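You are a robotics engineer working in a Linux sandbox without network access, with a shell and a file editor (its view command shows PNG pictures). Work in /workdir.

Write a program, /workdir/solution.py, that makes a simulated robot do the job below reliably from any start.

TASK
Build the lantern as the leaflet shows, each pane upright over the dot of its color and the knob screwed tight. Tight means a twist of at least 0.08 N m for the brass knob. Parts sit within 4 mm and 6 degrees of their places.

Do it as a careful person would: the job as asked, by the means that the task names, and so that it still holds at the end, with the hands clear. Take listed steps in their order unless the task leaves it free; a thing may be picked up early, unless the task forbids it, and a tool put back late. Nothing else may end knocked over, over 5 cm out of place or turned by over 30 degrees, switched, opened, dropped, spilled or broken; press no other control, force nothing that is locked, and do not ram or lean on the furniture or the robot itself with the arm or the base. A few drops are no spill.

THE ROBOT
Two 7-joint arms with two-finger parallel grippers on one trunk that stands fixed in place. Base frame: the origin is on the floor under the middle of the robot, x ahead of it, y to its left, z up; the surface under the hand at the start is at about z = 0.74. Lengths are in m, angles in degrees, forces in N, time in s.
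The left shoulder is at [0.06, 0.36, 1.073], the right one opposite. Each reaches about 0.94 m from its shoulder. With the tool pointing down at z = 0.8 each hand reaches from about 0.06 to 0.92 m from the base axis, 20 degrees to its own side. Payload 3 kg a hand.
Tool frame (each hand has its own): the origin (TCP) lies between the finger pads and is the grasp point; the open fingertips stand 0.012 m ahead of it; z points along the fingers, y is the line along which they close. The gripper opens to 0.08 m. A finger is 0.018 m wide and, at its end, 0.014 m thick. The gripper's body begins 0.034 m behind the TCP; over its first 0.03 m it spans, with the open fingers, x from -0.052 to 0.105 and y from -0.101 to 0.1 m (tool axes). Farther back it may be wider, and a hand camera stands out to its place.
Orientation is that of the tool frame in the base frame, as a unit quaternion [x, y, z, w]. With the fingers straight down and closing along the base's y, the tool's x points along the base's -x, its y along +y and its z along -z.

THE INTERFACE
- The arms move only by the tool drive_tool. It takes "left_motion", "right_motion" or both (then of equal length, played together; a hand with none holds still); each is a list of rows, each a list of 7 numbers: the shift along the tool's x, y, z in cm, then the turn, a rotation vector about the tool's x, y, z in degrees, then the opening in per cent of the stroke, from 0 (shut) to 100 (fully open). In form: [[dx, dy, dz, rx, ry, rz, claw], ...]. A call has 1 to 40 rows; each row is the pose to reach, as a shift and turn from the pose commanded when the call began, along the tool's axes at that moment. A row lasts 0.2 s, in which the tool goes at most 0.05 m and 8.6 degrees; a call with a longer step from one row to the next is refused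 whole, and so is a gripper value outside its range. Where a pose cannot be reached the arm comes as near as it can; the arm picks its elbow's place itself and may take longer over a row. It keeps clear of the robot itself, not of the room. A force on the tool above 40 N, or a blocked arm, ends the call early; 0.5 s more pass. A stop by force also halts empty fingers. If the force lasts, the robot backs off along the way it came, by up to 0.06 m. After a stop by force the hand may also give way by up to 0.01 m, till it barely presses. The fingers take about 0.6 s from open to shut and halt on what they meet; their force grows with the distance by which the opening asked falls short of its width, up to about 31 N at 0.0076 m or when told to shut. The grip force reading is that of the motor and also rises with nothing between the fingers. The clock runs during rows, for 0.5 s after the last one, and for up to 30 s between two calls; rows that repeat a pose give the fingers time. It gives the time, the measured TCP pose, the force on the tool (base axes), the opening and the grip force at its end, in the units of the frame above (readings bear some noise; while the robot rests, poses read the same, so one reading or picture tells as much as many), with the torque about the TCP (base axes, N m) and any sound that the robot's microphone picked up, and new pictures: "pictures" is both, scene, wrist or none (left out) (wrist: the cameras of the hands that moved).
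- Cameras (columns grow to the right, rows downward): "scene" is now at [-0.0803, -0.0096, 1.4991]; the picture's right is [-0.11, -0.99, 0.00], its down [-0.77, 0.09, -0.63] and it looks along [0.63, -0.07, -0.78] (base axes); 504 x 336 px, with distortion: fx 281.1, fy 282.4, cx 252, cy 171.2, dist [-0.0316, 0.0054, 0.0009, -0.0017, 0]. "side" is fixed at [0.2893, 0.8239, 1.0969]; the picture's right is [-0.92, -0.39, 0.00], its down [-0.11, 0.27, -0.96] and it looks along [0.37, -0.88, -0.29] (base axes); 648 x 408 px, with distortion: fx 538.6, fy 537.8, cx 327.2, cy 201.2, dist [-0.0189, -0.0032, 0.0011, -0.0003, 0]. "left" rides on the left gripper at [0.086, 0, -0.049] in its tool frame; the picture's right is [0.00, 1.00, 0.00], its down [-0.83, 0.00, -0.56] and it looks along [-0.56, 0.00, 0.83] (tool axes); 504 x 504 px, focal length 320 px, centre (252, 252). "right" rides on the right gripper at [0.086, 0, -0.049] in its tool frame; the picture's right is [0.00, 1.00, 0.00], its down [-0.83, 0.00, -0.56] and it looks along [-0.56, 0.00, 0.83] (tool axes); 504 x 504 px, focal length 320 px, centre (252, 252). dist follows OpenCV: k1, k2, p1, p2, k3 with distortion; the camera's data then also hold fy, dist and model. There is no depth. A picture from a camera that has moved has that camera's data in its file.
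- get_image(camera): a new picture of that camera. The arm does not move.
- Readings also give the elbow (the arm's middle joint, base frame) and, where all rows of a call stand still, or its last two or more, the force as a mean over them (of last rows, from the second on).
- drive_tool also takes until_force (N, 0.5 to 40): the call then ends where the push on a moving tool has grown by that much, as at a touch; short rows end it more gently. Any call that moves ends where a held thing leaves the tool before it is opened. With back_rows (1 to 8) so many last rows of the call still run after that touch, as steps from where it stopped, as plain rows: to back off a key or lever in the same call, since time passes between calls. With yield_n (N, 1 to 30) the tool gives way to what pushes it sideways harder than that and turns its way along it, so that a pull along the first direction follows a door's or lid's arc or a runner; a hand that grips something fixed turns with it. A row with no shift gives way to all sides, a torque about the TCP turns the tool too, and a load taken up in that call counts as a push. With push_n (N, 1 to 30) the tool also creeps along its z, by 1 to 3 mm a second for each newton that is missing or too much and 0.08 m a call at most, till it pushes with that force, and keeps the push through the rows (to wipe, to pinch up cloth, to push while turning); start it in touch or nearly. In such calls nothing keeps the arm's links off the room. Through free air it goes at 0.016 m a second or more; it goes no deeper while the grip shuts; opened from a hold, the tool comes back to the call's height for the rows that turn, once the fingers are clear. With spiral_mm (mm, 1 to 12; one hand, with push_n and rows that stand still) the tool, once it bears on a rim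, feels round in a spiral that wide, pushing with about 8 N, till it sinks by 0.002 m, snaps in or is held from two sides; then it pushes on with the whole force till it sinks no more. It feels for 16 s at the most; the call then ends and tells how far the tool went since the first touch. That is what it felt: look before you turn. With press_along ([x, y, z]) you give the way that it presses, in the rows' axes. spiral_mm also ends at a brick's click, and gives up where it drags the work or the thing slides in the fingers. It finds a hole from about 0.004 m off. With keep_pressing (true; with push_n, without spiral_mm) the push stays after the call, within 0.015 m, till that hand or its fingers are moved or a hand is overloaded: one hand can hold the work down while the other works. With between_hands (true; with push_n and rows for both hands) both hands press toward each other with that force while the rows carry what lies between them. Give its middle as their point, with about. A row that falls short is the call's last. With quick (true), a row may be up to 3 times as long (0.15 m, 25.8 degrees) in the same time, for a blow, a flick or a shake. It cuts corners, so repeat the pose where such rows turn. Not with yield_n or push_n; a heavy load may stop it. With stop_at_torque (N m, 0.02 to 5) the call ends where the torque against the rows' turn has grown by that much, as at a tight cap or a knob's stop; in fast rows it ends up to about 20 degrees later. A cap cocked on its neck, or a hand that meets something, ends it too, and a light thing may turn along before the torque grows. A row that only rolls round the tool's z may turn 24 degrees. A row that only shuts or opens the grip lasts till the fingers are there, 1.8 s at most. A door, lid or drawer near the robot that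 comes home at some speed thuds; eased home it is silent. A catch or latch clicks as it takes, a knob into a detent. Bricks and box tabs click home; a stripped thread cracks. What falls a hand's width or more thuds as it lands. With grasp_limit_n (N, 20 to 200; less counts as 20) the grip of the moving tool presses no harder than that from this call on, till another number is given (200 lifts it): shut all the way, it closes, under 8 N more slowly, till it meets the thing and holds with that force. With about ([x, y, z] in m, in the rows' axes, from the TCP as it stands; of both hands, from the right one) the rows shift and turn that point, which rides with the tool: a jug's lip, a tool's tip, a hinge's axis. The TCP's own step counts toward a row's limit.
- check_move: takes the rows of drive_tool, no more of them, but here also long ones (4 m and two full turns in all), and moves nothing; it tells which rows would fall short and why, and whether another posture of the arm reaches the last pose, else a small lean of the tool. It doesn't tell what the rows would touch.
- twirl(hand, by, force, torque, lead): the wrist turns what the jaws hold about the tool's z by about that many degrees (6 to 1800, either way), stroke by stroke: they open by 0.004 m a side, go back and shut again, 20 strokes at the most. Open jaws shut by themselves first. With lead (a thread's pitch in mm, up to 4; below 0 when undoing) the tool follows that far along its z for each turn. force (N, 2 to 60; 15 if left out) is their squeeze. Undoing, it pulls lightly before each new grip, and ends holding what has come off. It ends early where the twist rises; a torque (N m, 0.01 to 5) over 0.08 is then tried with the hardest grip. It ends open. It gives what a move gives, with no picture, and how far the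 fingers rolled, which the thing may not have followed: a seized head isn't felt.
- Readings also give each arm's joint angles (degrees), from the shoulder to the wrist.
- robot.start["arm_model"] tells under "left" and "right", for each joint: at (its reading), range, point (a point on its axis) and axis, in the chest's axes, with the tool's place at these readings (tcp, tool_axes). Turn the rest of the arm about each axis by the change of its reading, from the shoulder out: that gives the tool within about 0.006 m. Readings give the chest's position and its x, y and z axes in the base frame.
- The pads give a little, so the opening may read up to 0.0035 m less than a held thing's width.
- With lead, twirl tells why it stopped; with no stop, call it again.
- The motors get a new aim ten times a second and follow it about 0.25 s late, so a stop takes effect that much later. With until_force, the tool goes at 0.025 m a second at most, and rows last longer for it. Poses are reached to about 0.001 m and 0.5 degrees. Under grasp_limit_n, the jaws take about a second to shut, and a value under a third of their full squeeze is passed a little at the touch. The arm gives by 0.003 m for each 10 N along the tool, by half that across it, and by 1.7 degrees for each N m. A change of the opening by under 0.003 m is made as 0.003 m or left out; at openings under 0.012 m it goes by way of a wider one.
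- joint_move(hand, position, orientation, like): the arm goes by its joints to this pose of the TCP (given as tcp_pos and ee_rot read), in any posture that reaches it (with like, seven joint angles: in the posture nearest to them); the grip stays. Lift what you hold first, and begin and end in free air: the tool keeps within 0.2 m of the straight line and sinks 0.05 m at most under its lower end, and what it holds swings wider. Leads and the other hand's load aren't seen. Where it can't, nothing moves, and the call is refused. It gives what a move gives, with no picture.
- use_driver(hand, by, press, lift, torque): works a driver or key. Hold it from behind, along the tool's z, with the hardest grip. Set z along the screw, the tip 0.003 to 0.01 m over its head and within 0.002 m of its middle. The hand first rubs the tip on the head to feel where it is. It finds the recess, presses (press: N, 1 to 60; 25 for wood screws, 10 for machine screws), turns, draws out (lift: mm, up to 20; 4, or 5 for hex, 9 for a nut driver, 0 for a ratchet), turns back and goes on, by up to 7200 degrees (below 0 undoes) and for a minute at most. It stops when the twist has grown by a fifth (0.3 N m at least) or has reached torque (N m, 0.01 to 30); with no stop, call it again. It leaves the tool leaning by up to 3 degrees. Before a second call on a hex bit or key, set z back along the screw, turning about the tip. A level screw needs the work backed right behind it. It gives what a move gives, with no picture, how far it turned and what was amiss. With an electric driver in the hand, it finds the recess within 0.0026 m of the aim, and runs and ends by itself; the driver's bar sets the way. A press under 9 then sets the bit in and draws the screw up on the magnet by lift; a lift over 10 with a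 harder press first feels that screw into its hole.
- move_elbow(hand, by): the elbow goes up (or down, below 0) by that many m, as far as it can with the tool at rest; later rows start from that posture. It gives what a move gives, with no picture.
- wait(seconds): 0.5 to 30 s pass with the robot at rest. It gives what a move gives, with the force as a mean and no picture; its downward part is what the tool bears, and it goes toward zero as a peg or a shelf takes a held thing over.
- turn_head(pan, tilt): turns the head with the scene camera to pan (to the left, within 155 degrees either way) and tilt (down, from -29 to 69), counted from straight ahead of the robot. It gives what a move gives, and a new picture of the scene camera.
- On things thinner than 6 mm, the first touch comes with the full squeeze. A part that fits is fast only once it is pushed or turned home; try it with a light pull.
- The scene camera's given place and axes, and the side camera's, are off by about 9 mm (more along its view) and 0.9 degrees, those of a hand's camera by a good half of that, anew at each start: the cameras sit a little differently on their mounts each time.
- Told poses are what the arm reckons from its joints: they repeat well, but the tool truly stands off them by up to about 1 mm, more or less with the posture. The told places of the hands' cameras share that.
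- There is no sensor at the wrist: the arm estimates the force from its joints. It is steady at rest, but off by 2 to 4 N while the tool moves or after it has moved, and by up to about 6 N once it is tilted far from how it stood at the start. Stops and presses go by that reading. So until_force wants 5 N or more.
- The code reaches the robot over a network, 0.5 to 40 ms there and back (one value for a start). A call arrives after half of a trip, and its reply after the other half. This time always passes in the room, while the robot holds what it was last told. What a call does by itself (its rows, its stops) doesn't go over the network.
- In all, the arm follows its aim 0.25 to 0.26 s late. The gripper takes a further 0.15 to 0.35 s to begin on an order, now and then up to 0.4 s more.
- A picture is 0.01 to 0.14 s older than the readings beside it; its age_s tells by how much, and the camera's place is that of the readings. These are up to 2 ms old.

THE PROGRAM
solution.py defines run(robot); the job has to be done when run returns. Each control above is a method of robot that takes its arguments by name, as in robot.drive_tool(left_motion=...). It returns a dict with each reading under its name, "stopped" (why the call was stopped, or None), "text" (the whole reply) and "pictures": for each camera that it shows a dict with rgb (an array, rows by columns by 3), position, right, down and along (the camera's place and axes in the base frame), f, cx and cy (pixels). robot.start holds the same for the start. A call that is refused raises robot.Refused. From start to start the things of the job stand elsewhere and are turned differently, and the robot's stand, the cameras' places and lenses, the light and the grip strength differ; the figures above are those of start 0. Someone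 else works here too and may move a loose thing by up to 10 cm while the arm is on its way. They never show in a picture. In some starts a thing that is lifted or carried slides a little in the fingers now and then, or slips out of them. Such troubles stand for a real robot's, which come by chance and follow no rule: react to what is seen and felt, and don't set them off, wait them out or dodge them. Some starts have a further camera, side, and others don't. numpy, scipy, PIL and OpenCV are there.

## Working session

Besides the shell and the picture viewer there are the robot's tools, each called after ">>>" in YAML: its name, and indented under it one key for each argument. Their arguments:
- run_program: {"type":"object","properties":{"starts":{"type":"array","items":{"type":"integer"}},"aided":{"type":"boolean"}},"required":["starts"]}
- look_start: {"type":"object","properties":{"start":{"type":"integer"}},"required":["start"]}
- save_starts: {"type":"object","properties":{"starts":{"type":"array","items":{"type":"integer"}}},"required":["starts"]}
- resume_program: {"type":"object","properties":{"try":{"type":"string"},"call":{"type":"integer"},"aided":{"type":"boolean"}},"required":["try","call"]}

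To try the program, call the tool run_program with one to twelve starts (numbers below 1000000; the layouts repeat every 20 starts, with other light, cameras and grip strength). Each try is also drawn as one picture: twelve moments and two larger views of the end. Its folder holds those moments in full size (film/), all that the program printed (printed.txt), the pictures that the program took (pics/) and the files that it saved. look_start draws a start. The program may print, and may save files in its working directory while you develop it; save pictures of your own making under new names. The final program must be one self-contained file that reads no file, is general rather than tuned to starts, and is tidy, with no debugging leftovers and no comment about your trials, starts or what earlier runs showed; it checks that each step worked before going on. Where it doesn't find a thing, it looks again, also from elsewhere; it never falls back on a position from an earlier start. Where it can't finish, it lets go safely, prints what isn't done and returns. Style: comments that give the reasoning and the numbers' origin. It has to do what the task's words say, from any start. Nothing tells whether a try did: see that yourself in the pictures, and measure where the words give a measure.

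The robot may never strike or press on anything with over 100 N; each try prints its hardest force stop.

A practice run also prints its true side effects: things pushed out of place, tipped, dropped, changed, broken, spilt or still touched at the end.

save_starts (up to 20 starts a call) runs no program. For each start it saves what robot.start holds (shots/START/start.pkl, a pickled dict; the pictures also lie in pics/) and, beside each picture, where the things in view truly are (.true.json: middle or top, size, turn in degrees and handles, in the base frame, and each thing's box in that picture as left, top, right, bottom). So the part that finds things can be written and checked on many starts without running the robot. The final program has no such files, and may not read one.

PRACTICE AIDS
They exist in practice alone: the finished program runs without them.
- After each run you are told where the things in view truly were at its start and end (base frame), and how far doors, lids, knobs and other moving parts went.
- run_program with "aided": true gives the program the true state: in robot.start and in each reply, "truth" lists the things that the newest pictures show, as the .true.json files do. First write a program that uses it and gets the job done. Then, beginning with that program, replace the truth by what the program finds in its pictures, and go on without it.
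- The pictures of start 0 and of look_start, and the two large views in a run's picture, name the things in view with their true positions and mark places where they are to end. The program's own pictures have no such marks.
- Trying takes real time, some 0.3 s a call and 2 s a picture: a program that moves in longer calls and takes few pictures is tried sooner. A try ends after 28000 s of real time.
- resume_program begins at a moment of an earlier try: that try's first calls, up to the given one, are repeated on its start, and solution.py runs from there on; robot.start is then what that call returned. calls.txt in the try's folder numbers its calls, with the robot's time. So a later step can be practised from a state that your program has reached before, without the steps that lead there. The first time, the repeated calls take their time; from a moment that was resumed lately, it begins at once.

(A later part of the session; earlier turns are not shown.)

View /tmp/a.png

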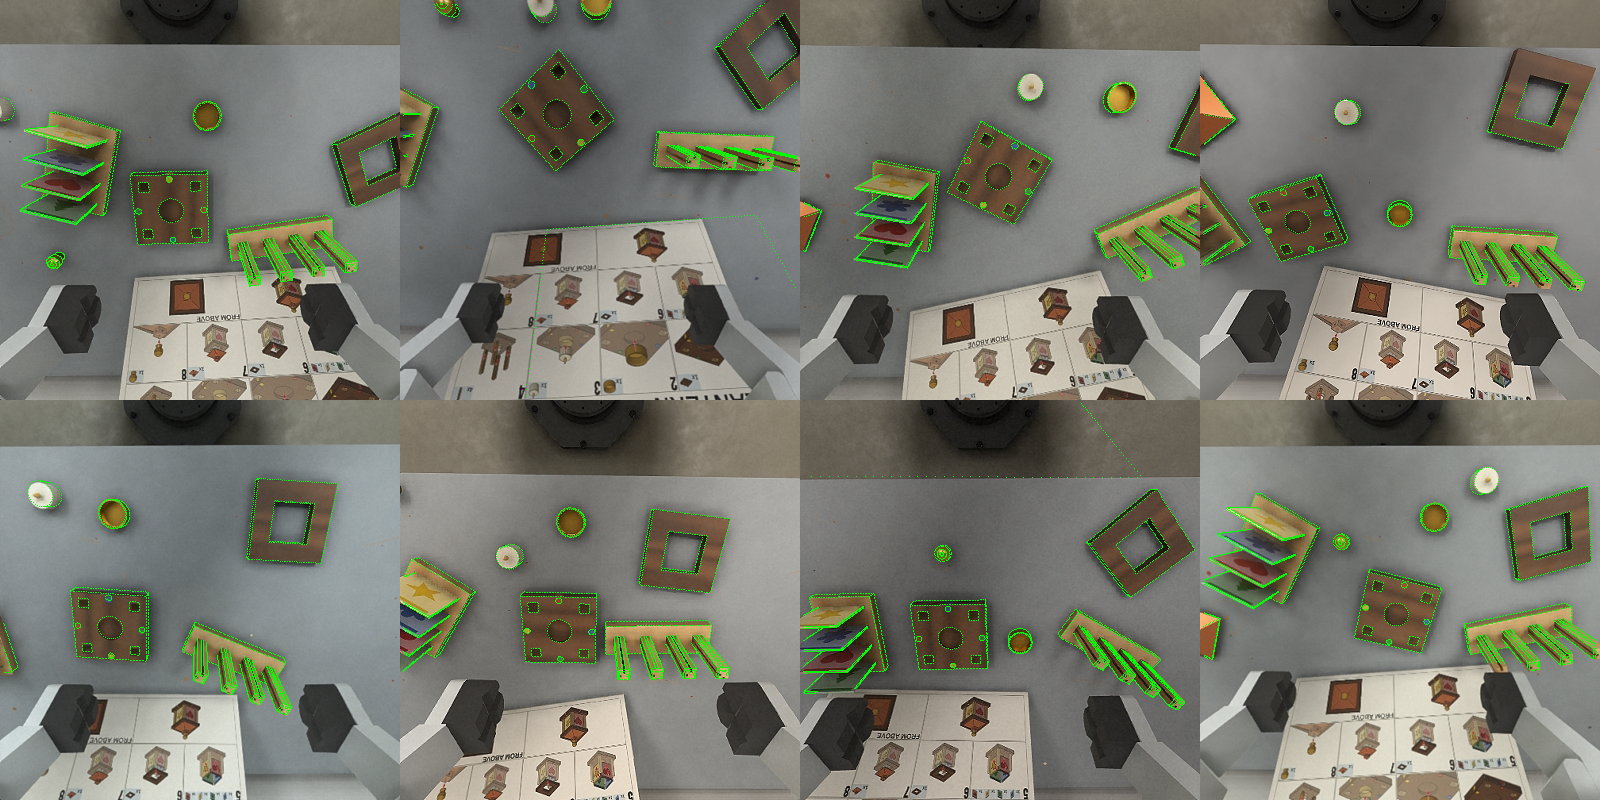

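```bash
cd /workdir && ls . dev runs && cat dev/s1_geometry.py
```

```text
.:
dev
pics
runs
shots
solution.py
start0
summ.py

dev:
e1.py
e2.py
e3.py
e4.py
e5.py
e6.py
exlib.py
meas.py
mont.py
s1_geometry.py
s2_vision.py
showrec.py
tools.py

runs:
002_start0
003_start0
004_start0
005_start0
006_start1
006_start10
006_start13
006_start17
006_start2
006_start3
006_start5
006_start7
007_start1
import itertools

import cv2
import numpy as np
from scipy.optimize import least_squares
from scipy.spatial import ConvexHull
from scipy.spatial.transform import Rotation

MM = 0.001
DEG = np.pi / 180
TABLE = 0.74                        # height of the table top, from the task


# ----------------------------------------------------------------------------------------------
# Poses are 4 x 4 matrices; a yaw is in degrees about the vertical.
# ----------------------------------------------------------------------------------------------

def nudge(x=0.0, y=0.0, z=0.0, rx=0.0, ry=0.0, rz=0.0):
    """The pose with this shift (m) and this rotation vector (rad)."""
    pose = np.eye(4)
    pose[:3, :3] = Rotation.from_rotvec([rx, ry, rz]).as_matrix()
    pose[:3, 3] = x, y, z
    return pose


def upright(x=0.0, y=0.0, z=0.0, yaw=0.0):
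    return nudge(x, y, z, rz=yaw * DEG)


def inverse(pose):
    return np.linalg.inv(pose)


def between(a, b):
    """The six numbers of the nudge, in a's axes, that leads from a to b."""
    step = inverse(a) @ b
    return np.r_[step[:3, 3], Rotation.from_matrix(step[:3, :3]).as_rotvec()]


def apply(pose, points):
    return np.asarray(points, float) @ pose[:3, :3].T + pose[:3, 3]


def yaw_of(pose):
    return np.arctan2(pose[1, 0], pose[0, 0]) / DEG


def wrap(angle, period=360.0):
    return (angle + period / 2) % period - period / 2


def unit(v):
    return v / (np.linalg.norm(v, axis=-1, keepdims=True) + 1e-12)


# ----------------------------------------------------------------------------------------------
# Models of the parts. Sizes are in mm, measured from calibrated close-ups; the origin of each
# lies in the middle of its underside.
# ----------------------------------------------------------------------------------------------

UP = np.array([0.0, 0.0, 1.0])


def square(z, hx, hy=None, x=0.0, y=0.0):
    hy = hx if hy is None else hy
    return np.array([[x + hx, y - hy, z], [x + hx, y + hy, z], [x - hx, y + hy, z], [x - hx, y - hy, z]])


def circle(z, r, x=0.0, y=0.0, n=36):
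    a = np.arange(n) * 2 * np.pi / n
    return np.stack([x + r * np.cos(a), y + r * np.sin(a), np.full(n, z)], 1)


class Shape:
    """What a camera can see of a part: points along its edges, points on its skin, and the convex
    solids that hide whatever lies behind them."""

    def __init__(self, spacing):
        self.spacing = spacing
        self.edges = np.zeros((0, 13))      # point, direction, the two faces' normals, is a crease
        self.skin = np.zeros((0, 6))        # point, normal
        self.solids = []                    # planes (normal, offset) of each convex solid
        self.corners = np.zeros((0, 3))

    def line(self, a, b, normal, other=None, crease=True):
        a, b = np.asarray(a, float), np.asarray(b, float)
        n = max(1, int(np.linalg.norm(b - a) / self.spacing))
        points = (a + (b - a) * ((np.arange(n) + 0.5) / n)[:, None]) * MM
        rest = np.r_[unit(b - a), normal, normal if other is None else other, crease]
        self.edges = np.vstack([self.edges, np.hstack([points, np.tile(rest, (n, 1))])])

    def mark(self, ring, normal=UP):
        """A closed outline on a face: a hole's rim or a painted dot."""
        for a, b in zip(ring, np.roll(ring, -1, 0)):
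            self.line(a, b, normal)

    def solid(self, *rings):
        points = np.vstack(rings) * MM
        self.solids.append(np.unique(ConvexHull(points).equations.round(6), axis=0))
        self.corners = np.vstack([self.corners, points])

    def patch(self, quad, normal):
        a, b, c, d = quad
        steps = [(np.arange(n) + 0.5) / n for n in
                 (max(1, int(np.linalg.norm(p - a) / (3 * self.spacing))) for p in (b, d))]
        points = [(a + (b - a) * s) * (1 - t) + (d + (c - d) * s) * t for s in steps[0] for t in steps[1]]
        self.skin = np.vstack([self.skin, np.hstack([np.array(points) * MM, np.tile(normal, (len(points), 1))])])

    def loft(self, *rings, top=True):
        """A convex solid through these level rings, from the bottom up. The sides of a round one
        show an edge only where they turn away from the camera."""
        self.solid(*rings)
        n = len(rings[0])
        sides = [unit(np.cross(np.roll(lo, -1, 0) - lo, hi - lo)) for lo, hi in zip(rings, rings[1:])]
        faces = [np.tile(-UP, (n, 1))] + sides + [np.tile(UP, (n, 1))]
        for k, ring in enumerate(rings):
            for i in range(n):
                j = (i + 1) % n
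                if faces[k][i] @ faces[k + 1][i] < 0.999:
                    self.line(ring[i], ring[j], faces[k][i], faces[k + 1][i])
                if k < len(sides):
                    self.line(ring[i], rings[k + 1][i], sides[k][i - 1], sides[k][i], crease=n == 4)
                    self.patch([ring[i], ring[j], rings[k + 1][j], rings[k + 1][i]], sides[k][i])
        if top:
            self.patch(rings[-1][::n // 4], UP)
        return self


SOCKET = 46.3           # the posts' sockets, from the base's middle along each of its axes
DOT = 60.0              # the coloured dots, likewise
BASE_TOP, POST_TOP, PANE_TOP, FRAME_TOP = 24.0, 125.0, 98.0, 18.0
SIDES = np.array([[1, 0], [0, 1], [-1, 0], [0, -1]])


def base_shape():
    shape = Shape(3.0).loft(square(0, 68), square(BASE_TOP, 68))
    shape.mark(circle(BASE_TOP, 23.4))
    for x, y in SIDES:
        shape.mark(square(BASE_TOP, 9.2, x=SOCKET * (x - y), y=SOCKET * (x + y)))
        shape.mark(circle(BASE_TOP, 5.5, DOT * x, DOT * y, n=16))
    return shape


def frame_shape():
    shape = Shape(3.0)
    outer, inner = square(0, 64), square(0, 33)
    lid = FRAME_TOP * UP
    for i, out in enumerate(np.c_[SIDES, np.zeros(4)]):
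        j, before = (i + 1) % 4, np.cross(out, UP)
        rail = np.array([outer[i], outer[j], inner[j], inner[i]])
        shape.solid(rail, rail + lid)
        shape.patch(rail + lid, UP)
        shape.line(outer[i], outer[i] + lid, out, before)
        for ring, normal in ((outer, out), (inner, -out)):
            shape.line(ring[i], ring[j], normal, -UP)
            shape.line(ring[i] + lid, ring[j] + lid, normal, UP)
    return shape


def post_shape():
    """Chamfered at both ends; grooves 4.2 wide and 5 deep run down its +x and +y faces."""
    shape = Shape(2.0).loft(square(0, 7), square(3, 9), square(122, 9), square(POST_TOP, 7))
    for out, across in ((np.eye(3)[0], np.eye(3)[1]), (np.eye(3)[1], np.eye(3)[0])):
        floor = 4 * out + POST_TOP * UP
        shape.line(floor - 2.1 * across, floor + 2.1 * across, UP)
        for lip in (2.1 * across, -2.1 * across):
            shape.line(9 * out + lip + 3 * UP, 9 * out + lip + 122 * UP, out)
            shape.line(floor + lip, floor + lip + 3 * out, UP)
    return shape


def pane_shape():
    """It spans its x axis; the two lower corners are clipped."""
    return Shape(1.5).loft(square(0, 38.5, 1.5), square(4, 41, 1.5), square(PANE_TOP, 41, 1.5))


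def roof_shape():
    """A chamfered spigot that drops into the frame, the pyramid, the chimney and the stud."""
    shape = Shape(2.5).loft(square(8, 50), square(10, 50), square(33, 18), top=False)
    shape.loft(square(33, 15), square(52.5, 15))
    shape.solid(square(0, 30), square(8, 32.5))
    shape.solid(circle(52.5, 3, n=8), circle(62, 3, n=8))
    return shape


def cup_shape():
    shape = Shape(2.0).loft(circle(0, 21.5), circle(2, 23), circle(20, 23))
    shape.mark(circle(20, 21))
    return shape


def light_shape():
    shape = Shape(2.0).loft(circle(0, 19), circle(27.5, 19))
    shape.solid(circle(27.5, 2, n=8), circle(34, 4.5, n=8), circle(46, 1, n=8))
    return shape


def knob_shape():
    shape = Shape(2.0).loft(circle(0, 9.5), circle(11, 7.2), top=False)
    return shape.loft(circle(11, 9), circle(15.5, 13), circle(26, 13), circle(30, 8), circle(31, 3))


def block_shape(hx, hy, height):
    return Shape(3.0).loft(square(0, hx, hy), square(height, hx, hy))


def leaflet_shape():
    """A board of 420 x 300 that leans back by 30 degrees, away from -x."""
    foot, head = square(3, 2, 210, x=-97), square(264, 2, 210, x=54)
    shape, normal = Shape(6.0), np.array([-np.cos(30 * DEG), 0, 0.5])
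    face = np.array([foot[2], foot[3], head[3], head[2]])
    shape.solid(foot, head, square(0, 2, 210, x=95))
    shape.mark(face, normal)
    shape.patch(face, normal)
    return shape


def finger_shape(width):
    """Both fingers in the tool's axes, a millimetre too large, so that their outline is never
    taken for an edge of a part."""
    shape, gap = Shape(3.0), width / MM / 2 + 0.3
    for side in (1, -1):
        shape.solid(square(13, 10, 7.6, y=side * (gap + 7.6)), square(-45, 13, 17, y=side * (gap + 17)))
    return shape


class Thing:
    def __init__(self, name, shape, colours=(), pose=None):
        self.name, self.shape, self.colours = name, shape, colours
        self.pose = upright(z=TABLE) if pose is None else pose

    @property
    def at(self):
        return self.pose[:3, 3]
```

```bash
cd /workdir && cat dev/s2_vision.py
```

```text
# ----------------------------------------------------------------------------------------------
# Seeing: a model is laid over a picture and moved till its edges lie on the picture's edges.
# ----------------------------------------------------------------------------------------------

# Where the robot believes a hand's camera to be, in the tool's axes (from the task).
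CAMERA = nudge(0.0855, 0, -0.049) @ nudge(ry=-34.17 * DEG) @ nudge(rz=90 * DEG)

# Each colour is a line in the plane (log red/green, log green/blue), counted from the table's own
# colour, which cancels the light and the white balance: its two ends and its width, as measured on
# the parts from shade to highlight. A pane's line runs from its pale glass to its printed picture.
COLOURS = {
    "dark wood": (0.24, 0.18, 0.32, 0.31, 0.04), "light wood": (0.20, 0.32, 0.30, 0.48, 0.035),
    "copper": (0.38, 0.33, 0.58, 0.55, 0.05), "brass": (0.19, 0.55, 0.33, 1.30, 0.07),
    "white": (0.045, 0.08, 0.07, 0.125, 0.028), "paper": (0.045, 0.06, 0.06, 0.10, 0.025),
    "red": (0.30, 0.08, 0.95, 0.07, 0.06), "yellow": (0.11, 0.33, 0.21, 1.12, 0.045),
    "green": (-0.08, 0.18, -0.54, 0.51, 0.05), "blue": (-0.03, -0.10, -0.34, -0.48, 0.04)}
PANE_COLOURS = ("red", "yellow", "green", "blue")


def sample(image, uv):
    """The image's values at the pixel places uv (any shape, the last axis column and row)."""
    flat = np.asarray(uv, np.float32).reshape(-1, 2)
    rows = np.pad(flat, ((0, 1024 - len(flat) % 1024), (0, 0))).reshape(-1, 1024, 2)
    values = cv2.remap(image, rows, None, cv2.INTER_LINEAR).reshape(-1, *image.shape[2:])
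    return values[:len(flat)].reshape(*uv.shape[:-1], *image.shape[2:])


class View:
    """A picture of a hand's camera. mount is that hand's correction of the told camera pose; it is
    shared, so a later calibration also improves the pictures taken before it."""

    def __init__(self, picture, mount, width):
        self.told = np.eye(4)
        axes = np.stack([picture["right"], picture["down"], picture["along"]], 1)
        self.told[:3, :3] = Rotation.from_matrix(axes).as_matrix()
        self.told[:3, 3] = picture["position"]
        self.tool = self.told @ inverse(CAMERA)
        self.mount = mount
        self.f, self.centre = picture["f"], np.array([picture["cx"], picture["cy"]]) - 0.5
        self.rgb = np.asarray(picture["rgb"], np.float32)
        self.size = np.array(self.rgb.shape[1::-1])
        self.fingers = Thing("fingers", finger_shape(width), pose=self.tool)
        self.cache = {}

    @property
    def pose(self):
        return self.told @ self.mount

    def project(self, points):
        local = (points - self.pose[:3, 3]) @ self.pose[:3, :3]
        return local[..., :2] / np.maximum(local[..., 2:], 1e-3) * self.f + self.centre

    def inside(self, uv, margin=4):
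        return ((uv > margin) & (uv < self.size - 1 - margin)).all(-1)

    def sees(self, points, things):
        """Which points lie in the picture with no thing and no finger in front of them."""
        seen = self.inside(self.project(points))
        for thing in [self.fingers, *things]:
            index = np.flatnonzero(seen)
            back = inverse(thing.pose)
            start, eye = apply(back, points[index]), apply(back, self.pose[:3, 3])
            for planes in thing.shape.solids:
                # Clip each line of sight to the solid, shrunk so that it does not hide its own skin.
                near = start @ planes[:, :3].T + planes[:, 3] + 0.15 * MM
                far = eye @ planes[:, :3].T + planes[:, 3] + 0.15 * MM
                cut = near / np.where(near == far, 1e-12, near - far)
                enter = np.where(near > 0, np.where(far > 0, 2.0, cut), 0.0).max(1)
                leave = np.where((near <= 0) & (far > 0), cut, 1.0).min(1)
                seen[index[enter < leave]] = False
        return seen

    def edges_of(self, things, scene):
        """The points and directions of the things' edges that this camera can see."""
        points, directions = [], []
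        for thing in things:
            edges = thing.shape.edges
            sight = unit(apply(inverse(thing.pose), self.pose[:3, 3]) - edges[:, :3])
            first, second = (sight * edges[:, 6:9]).sum(1) > 0.03, (sight * edges[:, 9:12]).sum(1) > 0.03
            edges = edges[np.where(edges[:, 12] > 0, first | second, first != second)]
            points.append(apply(thing.pose, edges[:, :3]))
            directions.append(edges[:, 3:6] @ thing.pose[:3, :3].T)
        points, directions = np.vstack(points), np.vstack(directions)
        seen = self.sees(points, {*things, *scene})
        return points[seen], directions[seen]

    def skin_of(self, thing, scene):
        """The pixels of the thing's skin that this camera can see."""
        skin = thing.shape.skin
        sight = unit(apply(inverse(thing.pose), self.pose[:3, 3]) - skin[:, :3])
        points = apply(thing.pose, skin[(sight * skin[:, 3:]).sum(1) > 0.15, :3])
        return self.project(points[self.sees(points, {thing, *scene})])

    def across(self, points, directions):
        """The edge points' pixels, and the unit vectors across the edges there."""
        uv = self.project(points)
        along = unit(self.project(points + directions * MM) - uv)
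        return uv, np.stack([-along[..., 1], along[..., 0]], -1)

    def slopes(self):
        """The colour gradients in units of this picture's own grain. The square root evens out
        the contrast between dark and bright parts."""
        if "slopes" not in self.cache:
            image = cv2.GaussianBlur(np.sqrt(self.rgb + 10), (0, 0), 0.5)
            gx, gy = cv2.Scharr(image, -1, 1, 0), cv2.Scharr(image, -1, 0, 1)
            grain = max(np.median(np.linalg.norm(gx, axis=2)), 1.5)
            self.cache["slopes"] = gx / grain, gy / grain
        return self.cache["slopes"]

    def nearest_edges(self, uv, normals, reach):
        """For each point, how far across (pixels) the best edge within reach lies, and its strength
        between 0 and 1."""
        steps = np.arange(-reach - 1, reach + 1.01, 0.5)
        line = uv[:, None] + steps[:, None] * normals[:, None]
        along = np.stack([normals[:, 1], -normals[:, 0]], 1)[:, None]
        gx, gy = (sum(sample(g, line + k * along) for k in (-1, 0, 1)) / 3 for g in self.slopes())
        slope = np.linalg.norm(gx * normals[:, None, :1] + gy * normals[:, None, 1:], axis=2)
        before, here, after = slope[:, :-4], slope[:, 2:-2], slope[:, 4:]
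        peak = (here >= slope[:, 1:-3]) & (here > slope[:, 3:-1])
        strength = peak * here ** 2 / (here ** 2 + 4.0 ** 2)
        best = np.argmax(strength * here ** 0.25 * np.exp(-0.5 * (steps[2:-2] / reach) ** 2), 1)
        before, here, after, strength = (a[np.arange(len(uv)), best] for a in (before, here, after, strength))
        shift = 0.5 * (before - after) / np.minimum(before - 2 * here + after, -1e-6)
        return steps[2:-2][best] + np.clip(shift, -0.6, 0.6), strength

    def edge_field(self, blur):
        """Per pixel, the edge direction as a double-angle vector whose length saturates at 1."""
        if blur not in self.cache:
            gx, gy = self.slopes()
            xx, yy, xy = (gx * gx).sum(2), (gy * gy).sum(2), (gx * gy).sum(2)
            field = np.dstack([xx - yy, 2 * xy]) / (xx + yy + 5.0 ** 2)[..., None]
            self.cache[blur] = cv2.GaussianBlur(field, (0, 0), blur)
        return self.cache[blur]

    def tints(self):
        """Each pixel's place in the colour plane. The table is the coolest large surface in view."""
        if "tints" not in self.cache:
            tints = -np.diff(np.log(cv2.GaussianBlur(self.rgb, (0, 0), 0.8) + 8), axis=2)
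            uv = self.project(np.mgrid[0.25:0.8:0.008, -0.6:0.6:0.008, TABLE:TABLE:1j].reshape(3, -1).T)
            below = sample(cv2.GaussianBlur(tints, (0, 0), 2), uv[self.inside(uv)])
            warmth = below.sum(1)
            self.cache["tints"] = tints - np.median(below[warmth < np.percentile(warmth, 25) + 0.03], 0)
        return self.cache["tints"]

    def likeness(self, colours, uv):
        """How well the pixels uv match the best of these colours, from 0 to 1."""
        tints, best = sample(self.tints(), uv), 0.0
        for colour in colours:
            *ends, width = COLOURS[colour]
            offset, span = tints - ends[:2], np.subtract(ends[2:], ends[:2])
            offset = offset - np.clip(offset @ span / (span @ span), 0, 1)[..., None] * span
            best = np.maximum(best, np.exp(-0.5 * (offset ** 2).sum(-1) / width ** 2))
        return best


def move_together(things, change):
    for thing in things:
        thing.pose = change @ thing.pose


def fit(things, views, scene, spread, reaches=(3, 2, 1.5), about=None):
    """Move the things as one body till their edges lie on those in the views (Gauss-Newton with
    robust weights). spread is how far each of the six freedoms of the pose `about` (else the first
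    thing's) may be off; 0 holds it. Gives the share of the visible edges found within a pixel."""
    body = origin = things[0].pose if about is None else about
    spread = np.asarray(spread, float)
    found = 0.0
    for reach in reaches:
        matches = []
        for view in views:
            points, directions = view.edges_of(things, scene)
            if len(points) >= 5:
                uv, normals = view.across(points, directions)
                offset, strength = view.nearest_edges(uv, normals, reach)
                matches.append((view, apply(inverse(body), points), normals, uv + offset[:, None] * normals, strength))
        if not matches:
            return 0.0
        strength = np.concatenate([match[4] for match in matches])
        for _ in range(4):
            rows, misses = [], []
            for view, local, normals, target, _ in matches:
                to_camera = inverse(view.pose) @ body
                seen = apply(to_camera, local)
                misses.append(((target - view.project(apply(body, local))) * normals).sum(1))
                slope = np.c_[normals, -(normals * seen[:, :2]).sum(1) / seen[:, 2]] * view.f / seen[:, 2:]
                slope = slope @ to_camera[:3, :3]
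                rows.append(np.hstack([slope, np.cross(local, slope)]))
            rows, miss = np.vstack(rows) * spread, np.concatenate(misses)
            weight = strength / (1 + (miss / (0.3 * reach)) ** 2) ** 2
            gone = between(origin, body) / np.where(spread > 0, spread, np.inf)
            step = np.linalg.solve(rows.T * weight @ rows + np.eye(6), rows.T @ (weight * miss) - gone)
            moved = body @ nudge(*step * spread)
            move_together(things, moved @ inverse(body))
            body = moved
        found = float(np.mean((np.abs(miss) < 1.0) & (strength > 0.3)))
    return found


def search(things, views, scene, changes, blur, about=None):
    """Try all these changes (rows of six, in the axes of `about`) and keep the one under which the
    things' edges meet the most edges in the views. Gives that score."""
    origin = things[0].pose if about is None else about
    changes = np.asarray(changes, float)
    turns = origin[:3, :3] @ Rotation.from_rotvec(changes[:, 3:]).as_matrix()
    places = apply(origin, changes[:, :3])
    total, count = np.zeros(len(changes)), 0
    for view in views:
        points, directions = view.edges_of(things, scene)
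        if len(points) < 10:
            continue
        keep = np.linspace(0, len(points) - 1, min(len(points), 160)).astype(int)
        local, heading = apply(inverse(origin), points[keep]), directions[keep] @ origin[:3, :3]
        uv, normals = view.across(local @ turns.transpose(0, 2, 1) + places[:, None], heading @ turns.transpose(0, 2, 1))
        field = sample(view.edge_field(blur), uv)
        nx, ny = normals[..., 0], normals[..., 1]
        total += (field[..., 0] * (nx * nx - ny * ny) + field[..., 1] * 2 * nx * ny).mean(1) * len(points)
        count += len(points)
    if not count:
        return 0.0
    move_together(things, origin @ nudge(*changes[np.argmax(total)]) @ inverse(origin))
    return total.max() / count


def grid(**ranges):
    """All changes with each named freedom (x, y, z, rx, ry, rz) within (half range, step)."""
    axes = [np.arange(-round(ranges[k][0] / ranges[k][1]), round(ranges[k][0] / ranges[k][1]) + 1) * ranges[k][1]
            if k in ranges else [0.0] for k in ("x", "y", "z", "rx", "ry", "rz")]
    return np.array(list(itertools.product(*axes)))


def colour_share(things, views, scene, colours=None):
    """The share of the things' visible skin that has their colour (or these colours)."""
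    matches = [view.likeness(colours or thing.colours, view.skin_of(thing, scene)) > 0.25
               for view in views for thing in things]
    matches = np.concatenate(matches)
    return float(matches.mean()) if len(matches) >= 3 else 0.0


def level_at(thing):
    """A level pose at the thing's place: the axes in which it slides and turns on the table."""
    return upright(*apply(thing.pose, thing.shape.corners).mean(0)[:2], TABLE)


ON_TABLE = np.array([5 * MM, 5 * MM, 0, 0, 0, 5 * DEG])


def likely_places(things, views, scene, yaws, count=6):
    """Poses for level_at(things[0]) at which the things' bodies fill up with their colours, and the
    table round them does not. Each layer of 20 mm is looked up at its own height."""
    cell, corner, size = 4 * MM, np.array([0.10, -0.80]), (240, 400)
    cells = np.moveaxis(np.indices(size), 0, -1) * cell + corner
    skin = apply(inverse(level_at(things[0])), np.vstack([apply(t.pose, t.shape.skin[:, :3]) for t in things]))
    layers = (skin[:, 2] // 0.02).clip(0)
    colours = {colour for thing in things for colour in thing.colours}
    maps = {}
    for layer in np.unique(layers):
        points = np.dstack([cells, np.full(size, TABLE + skin[layers == layer, 2].mean())])
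        total, views_here = np.zeros(size), np.full(size, 0.3)
        for view in views:
            seen = view.sees(points.reshape(-1, 3), []).reshape(size)
            total[seen] += view.likeness(colours, view.project(points[seen]))
            views_here += seen
        maps[layer] = (total / views_here).astype(np.float32)

    half = int(np.linalg.norm(skin[:, :2], axis=1).max() / cell) + 6
    scores = []
    for yaw in yaws:
        index = np.round(apply(upright(yaw=yaw), skin)[:, :2] / cell).astype(int) + half
        footprint, score = np.zeros((2 * half + 1,) * 2, np.uint8), 0.0
        for layer, image in maps.items():
            kernel = np.zeros(footprint.shape, np.float32)
            np.add.at(kernel, tuple(index[layers == layer].T), 1 / len(skin))
            score = score + cv2.filter2D(image, -1, kernel, borderType=cv2.BORDER_CONSTANT)
        cv2.fillConvexPoly(footprint, cv2.convexHull(index[:, ::-1].astype(np.int32)), 1)
        ring = np.float32(cv2.dilate(footprint, np.ones((11, 11))) - cv2.dilate(footprint, np.ones((5, 5))))
        scores.append(score - cv2.filter2D(maps[min(maps)], -1, ring / ring.sum(), borderType=cv2.BORDER_CONSTANT))
    scores = np.array(scores)
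    for other in scene:
        # No two things stand in the same spot.
        outline = np.round((apply(other.pose, other.shape.corners)[:, :2] - corner) / cell).astype(np.int32)
        scores *= cv2.fillConvexPoly(np.ones(size, np.uint8), cv2.convexHull(outline[:, ::-1].copy()), 0)
    best = scores.max()
    for _ in range(count):
        k, i, j = np.unravel_index(np.argmax(scores), scores.shape)
        if scores[k, i, j] < max(0.1, 0.4 * best):
            return
        yield upright(*cells[i, j], TABLE, yaws[k])
        scores[max(0, k - 1):k + 2, max(0, i - 4):i + 5, max(0, j - 4):j + 5] = 0


def locate(things, views, scene, yaws, height=0.0):
    """Look for the things, as one body, anywhere on the table and turned by any of these yaws, and
    leave them at the best place. height is how far the cameras may be off along their view. Gives
    the quality: the share of edges found times the share of skin of the right colour."""
    others = [thing for thing in scene if thing not in things]
    origin, start = level_at(things[0]), [thing.pose for thing in things]
    turn = (10 * DEG, 2.5 * DEG) if len(yaws) > 1 else (0, 1)
    best, best_poses = 0.0, start
    for place in list(likely_places(things, views, others, yaws)):
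        for thing, pose in zip(things, start):
            thing.pose = place @ inverse(origin) @ pose
        search(things, views, others, grid(x=(15 * MM, 3 * MM), y=(15 * MM, 3 * MM), rz=turn), 1.8, level_at(things[0]))
        spread = ON_TABLE * [1, 1, 0, 0, 0, len(yaws) > 1] + [0, 0, height, 0, 0, 0]
        quality = fit(things, views, others, spread, (4, 3, 2, 1.5), level_at(things[0]))
        quality *= colour_share(things, views, [*others, *things])
        if quality > best:
            best, best_poses = quality, [thing.pose for thing in things]
    for thing, pose in zip(things, best_poses):
        thing.pose = pose
    return best


def calibrate(base, views, scene):
    """Find how this hand's camera truly sits, from views of the base: only the right mount makes
    the base stand level on the table, at one and the same place, in all of them. Gives the
    largest disagreement that is left (m)."""
    top, sightings = nudge(z=BASE_TOP * MM), []
    for view in views:
        copy = Thing(base.name, base.shape, base.colours, base.pose)
        search([copy], [view], scene, grid(x=(0.024, 0.003), y=(0.024, 0.003), z=(0.018, 0.006)), 2.5)
        if fit([copy], [view], scene, np.repeat([0.01, 1.5 * DEG], 3), (5, 3, 2, 1.5), copy.pose @ top) < 0.6:
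            return np.inf
        sightings.append(inverse(view.pose) @ copy.pose @ top)

    def misfit(x):
        stands = upright(x[0], x[1], TABLE, x[2]) @ top
        # The arm is off by about 0.7 mm; a picture tells a tilt to 0.35 and a turn to 0.12 degrees.
        rows = [between(stands, view.told @ nudge(*x[3:]) @ seen) / np.r_[[0.7 * MM] * 3, np.array([0.35, 0.35, 0.12]) * DEG]
                for view, seen in zip(views, sightings)]
        return np.concatenate(rows + [x[3:] / np.repeat([8 * MM, 0.6 * DEG], 3)])

    x = least_squares(misfit, [*base.at[:2], yaw_of(base.pose), 0, 0, 0, 0, 0, 0], x_scale="jac").x
    left = np.abs(misfit(x)[:-6].reshape(-1, 6)[:, :3]).max() * 0.7 * MM
    views[0].mount[:], base.pose = nudge(*x[3:]), upright(x[0], x[1], TABLE, x[2])
    return left
```

```bash
cd /workdir && cat dev/tools.py dev/exlib.py /tmp/c.py; cat dev/showrec.py
```

```text
"""offline helpers on top of the program's own modules"""
import pickle, glob, sys, os, time
for f in sorted(glob.glob('/workdir/dev/s[0-9]_*.py')): exec(compile(open(f).read(),f,'exec'))
np.set_printoptions(suppress=True,precision=2,linewidth=170)
def overlay(view,things,scene=(),size=380,crop=True,pad=12,extra=None):
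    im=view.rgb[...,::-1].astype(np.uint8); uv=view.project(view.edges_of(things,scene)[0])
    if extra is not None: uv=np.vstack([uv,extra])
    x0=y0=0; w=504
    if crop and len(uv):
        lo,hi=uv.min(0)-pad,uv.max(0)+pad; w=int(min(504,(hi-lo).max())); x0,y0=np.clip((lo+hi)/2-w/2,0,504-w).astype(int)
    s=size/w; o=cv2.resize(im[y0:y0+w,x0:x0+w],(size,size),interpolation=cv2.INTER_CUBIC)
    for u in (uv-[x0,y0]+.5)*s-.5:
        x,y=int(round(u[0])),int(round(u[1]))
        if 0<=x<size and 0<=y<size: o[y,x]=(0,255,0) if s<2.5 else o[y,x]; s>=2.5 and cv2.circle(o,(x,y),1,(0,255,0),-1)
    return o
def sheet(ims,cols=4,out='/tmp/a.png'):
    ims=ims+[ims[0]*0]*(-len(ims)%cols)
    cv2.imwrite(out,np.vstack([np.hstack(ims[i:i+cols]) for i in range(0,len(ims),cols)]))
def label(im,t):
    cv2.putText(im,str(t),(3,14),0,0.5,(0,255,255),1); return im
def true_things(truth):
    S={'lantern base':base_shape,'top frame':frame_shape,'copper roof':roof_shape,'brass cup':cup_shape,'battery tea light':light_shape,'brass knob':knob_shape,'grooved post':post_shape,
       'post block':lambda:block_shape(100,30,20),'pane block':lambda:block_shape(55,80,18)}
    out=[];seen=set()
    for t in truth:
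        k=(t['name'],tuple(t['centre']))
        if k in seen or t['name']=='leaflet': continue
        seen.add(k)
        sh=pane_shape() if t['name'].endswith(' pane') else S[t['name']]()
        out.append(Thing(t['name'],sh,(),upright(*t['centre'][:2],t['foot_top_z'][0],t['yaw'])))
    return out
import numpy as np, cv2, json, pickle
from scipy.spatial.transform import Rotation as Rot
def down(yaw, pitch=0.0):
    """tool down; yaw 0 = camera on the robot's side looking +x; pitch>0 tips the fingers forward"""
    return (Rot.from_euler('z',yaw,degrees=True)*Rot.from_euler('y',-pitch,degrees=True)*Rot.from_quat([0,1,0,0])).as_matrix()
CP=np.array([0.086,0,-0.049]); CA=np.array([-0.5617,0,0.8273])
class B:
    def __init__(s,robot):
        s.r=robot; s.rec=[]; s.last=robot.start; s.claw={'left':100,'right':100}
    def pose(s,h):
        return np.array(s.last[h+'_tcp_pos']), Rot.from_quat(s.last[h+'_ee_rot']).as_matrix()
    def go(s,h,p,R=None,claw=None,step=0.04,**kw):
        p0,R0=s.pose(h)
        if R is None: R=R0
        if claw is not None: s.claw[h]=claw
        d=R0.T@(np.array(p)-p0); rv=Rot.from_matrix(R0.T@R).as_rotvec(degrees=True)
        n=int(max(1,np.ceil(np.linalg.norm(d)/step),np.ceil(np.linalg.norm(rv)/8)))
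        rows=[[*(d*100*k/n),*(rv*k/n),s.claw[h]] for k in range(1,n+1)]
        s.last=s.r.drive_tool(**{h+'_motion':[[float(v) for v in r] for r in rows]},**kw)
        p1,R1=s.pose(h)
        if s.last['stopped'] or np.linalg.norm(p1-p)>0.004: print(h,'go',np.round(p,4),'err mm',np.round((p1-p)*1000,1),'deg',np.round(Rot.from_matrix(R1@R.T).as_rotvec(degrees=True),2),s.last['stopped'],'t',s.last['t'],'F',s.last[h+'_contact_force'],'w',s.last[h+'_grip_width'])
        return s.last
    def look(s,h,target,dist,R,name=None):
        p=np.array(target)-R@(CP+CA*dist)
        s.go(h,p,R)
        return s.pic(h,name)
    def pic(s,h,tag=''):
        r=s.r.get_image(camera=h)
        s.rec.append(dict(h=h,tag=tag,pic=r['pictures'][h],read={k:v for k,v in s.last.items() if k not in('pictures','truth','text')}))
        return r
    def save(s):
        pickle.dump(s.rec,open('rec.pkl','wb'))
    def grip(s,h,claw,**kw):
        s.claw[h]=claw
        s.last=s.r.drive_tool(**{h+'_motion':[[0,0,0,0,0,0,claw]]*2},**kw)
        print(h,'grip',claw,s.last[h+'_grip_width'],s.last[h+'_gripper_force'],s.last['stopped'])
exec(open('/workdir/dev/tools.py').read())
ims=[]
for s in map(int,sys.argv[1:]):
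    t0=time.time()
    rec=pickle.load(open(f'runs/006_start{s}/rec.pkl','rb'))[:12]
    T={t.name:t for t in true_things([t for r in rec if 'truth' in r for t in r['truth']])}
    M={h:np.eye(4) for h in('left','right')}
    V=[View(r['pic'],M[r['h']],.08) for r in rec]; SV=[v for v,r in zip(V,rec) if r['tag']=='survey']
    base=Thing('lantern base',base_shape(),('dark wood',))
    q=locate([base],[V[2]],[],range(0,90,15),.01); out='%d base %.2f '%(s,q)
    for h in('right','left'):
        e=calibrate(base,[v for v,r in zip(V,rec) if r['h']==h and r['tag']=='base'],[]); m=between(np.eye(4),M[h])
        out+=' | %.1f %s %s'%(e*1000,np.round(m[:3]*1000,1),np.round(m[3:]/DEG,2))
    print(out,(base.at-T['lantern base'].at)[:2]*1000,'%.1fs'%(time.time()-t0))
    scene=[base]; out=''
    leaf=[Thing('leaflet',leaflet_shape(),('paper',))]
    pb=[Thing('post block',block_shape(100,30,20),('light wood',))]+[Thing('post',post_shape(),('light wood',),upright(x*MM,0,TABLE+.005)) for x in(-75,-25,25,75)]
    nb=[Thing('pane block',block_shape(55,80,18),('light wood',))]+[Thing('pane',pane_shape(),PANE_COLOURS,upright(0,y*MM,TABLE+.005)) for y in(-60,-20,20,60)]
    for g,yaws in ((pb,range(0,180,10)),(nb,range(0,180,10)),(leaf,range(-40,41,5)),([Thing('top frame',frame_shape(),('dark wood',))],range(0,90,15)),([Thing('copper roof',roof_shape(),('copper',))],range(0,90,15)),
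        ([Thing('brass cup',cup_shape(),('brass',))],[0]),([Thing('battery tea light',light_shape(),('white',))],[0]),([Thing('brass knob',knob_shape(),('brass',))],[0])):
        t0=time.time(); q=locate(g,SV,scene,yaws); scene+=g; t=T.get(g[0].name)
        out+=' %s %.2f %s %.1fs;'%(g[0].name[-5:],q,'%.1f/%.1f'%(np.linalg.norm(t.at-g[0].at)*1000,wrap(yaw_of(t.pose)-yaw_of(g[0].pose),90)*(len(yaws)>1)) if t else '',time.time()-t0)
    print('  ',out)
    ims.append(overlay(SV[3],scene,scene,400,False))
sheet(ims)
import sys,pickle,cv2,numpy as np
# showrec.py rec.pkl cols scale idx...
rec=pickle.load(open(sys.argv[1],'rb'))
if len(sys.argv)==2: print([(i,r['h'][0],r['tag']) for i,r in enumerate(rec)]); sys.exit()
cols,sc=int(sys.argv[2]),float(sys.argv[3]); ims=[]
for a in sys.argv[4:]:
    a=a.split(':'); r=rec[int(a[0])]; im=r['pic']['rgb'][...,::-1].copy()
    if len(a)>1:
        x,y,w,h=map(int,a[1].split(',')); im=im[y:y+h,x:x+w]
    im=cv2.resize(im,None,fx=sc,fy=sc,interpolation=cv2.INTER_CUBIC if sc>1 else cv2.INTER_AREA)
    cv2.putText(im,a[0]+str(r['tag']),(3,14),0,0.5,(0,255,255),1); ims.append(im)
H=max(i.shape[0] for i in ims);W=max(i.shape[1] for i in ims)
rows=-(-len(ims)//cols); o=np.zeros((rows*H,cols*W,3),np.uint8)
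for k,i in enumerate(ims): o[k//cols*H:k//cols*H+i.shape[0],k%cols*W:k%cols*W+i.shape[1]]=i
cv2.imwrite('/tmp/a.png',o)
```

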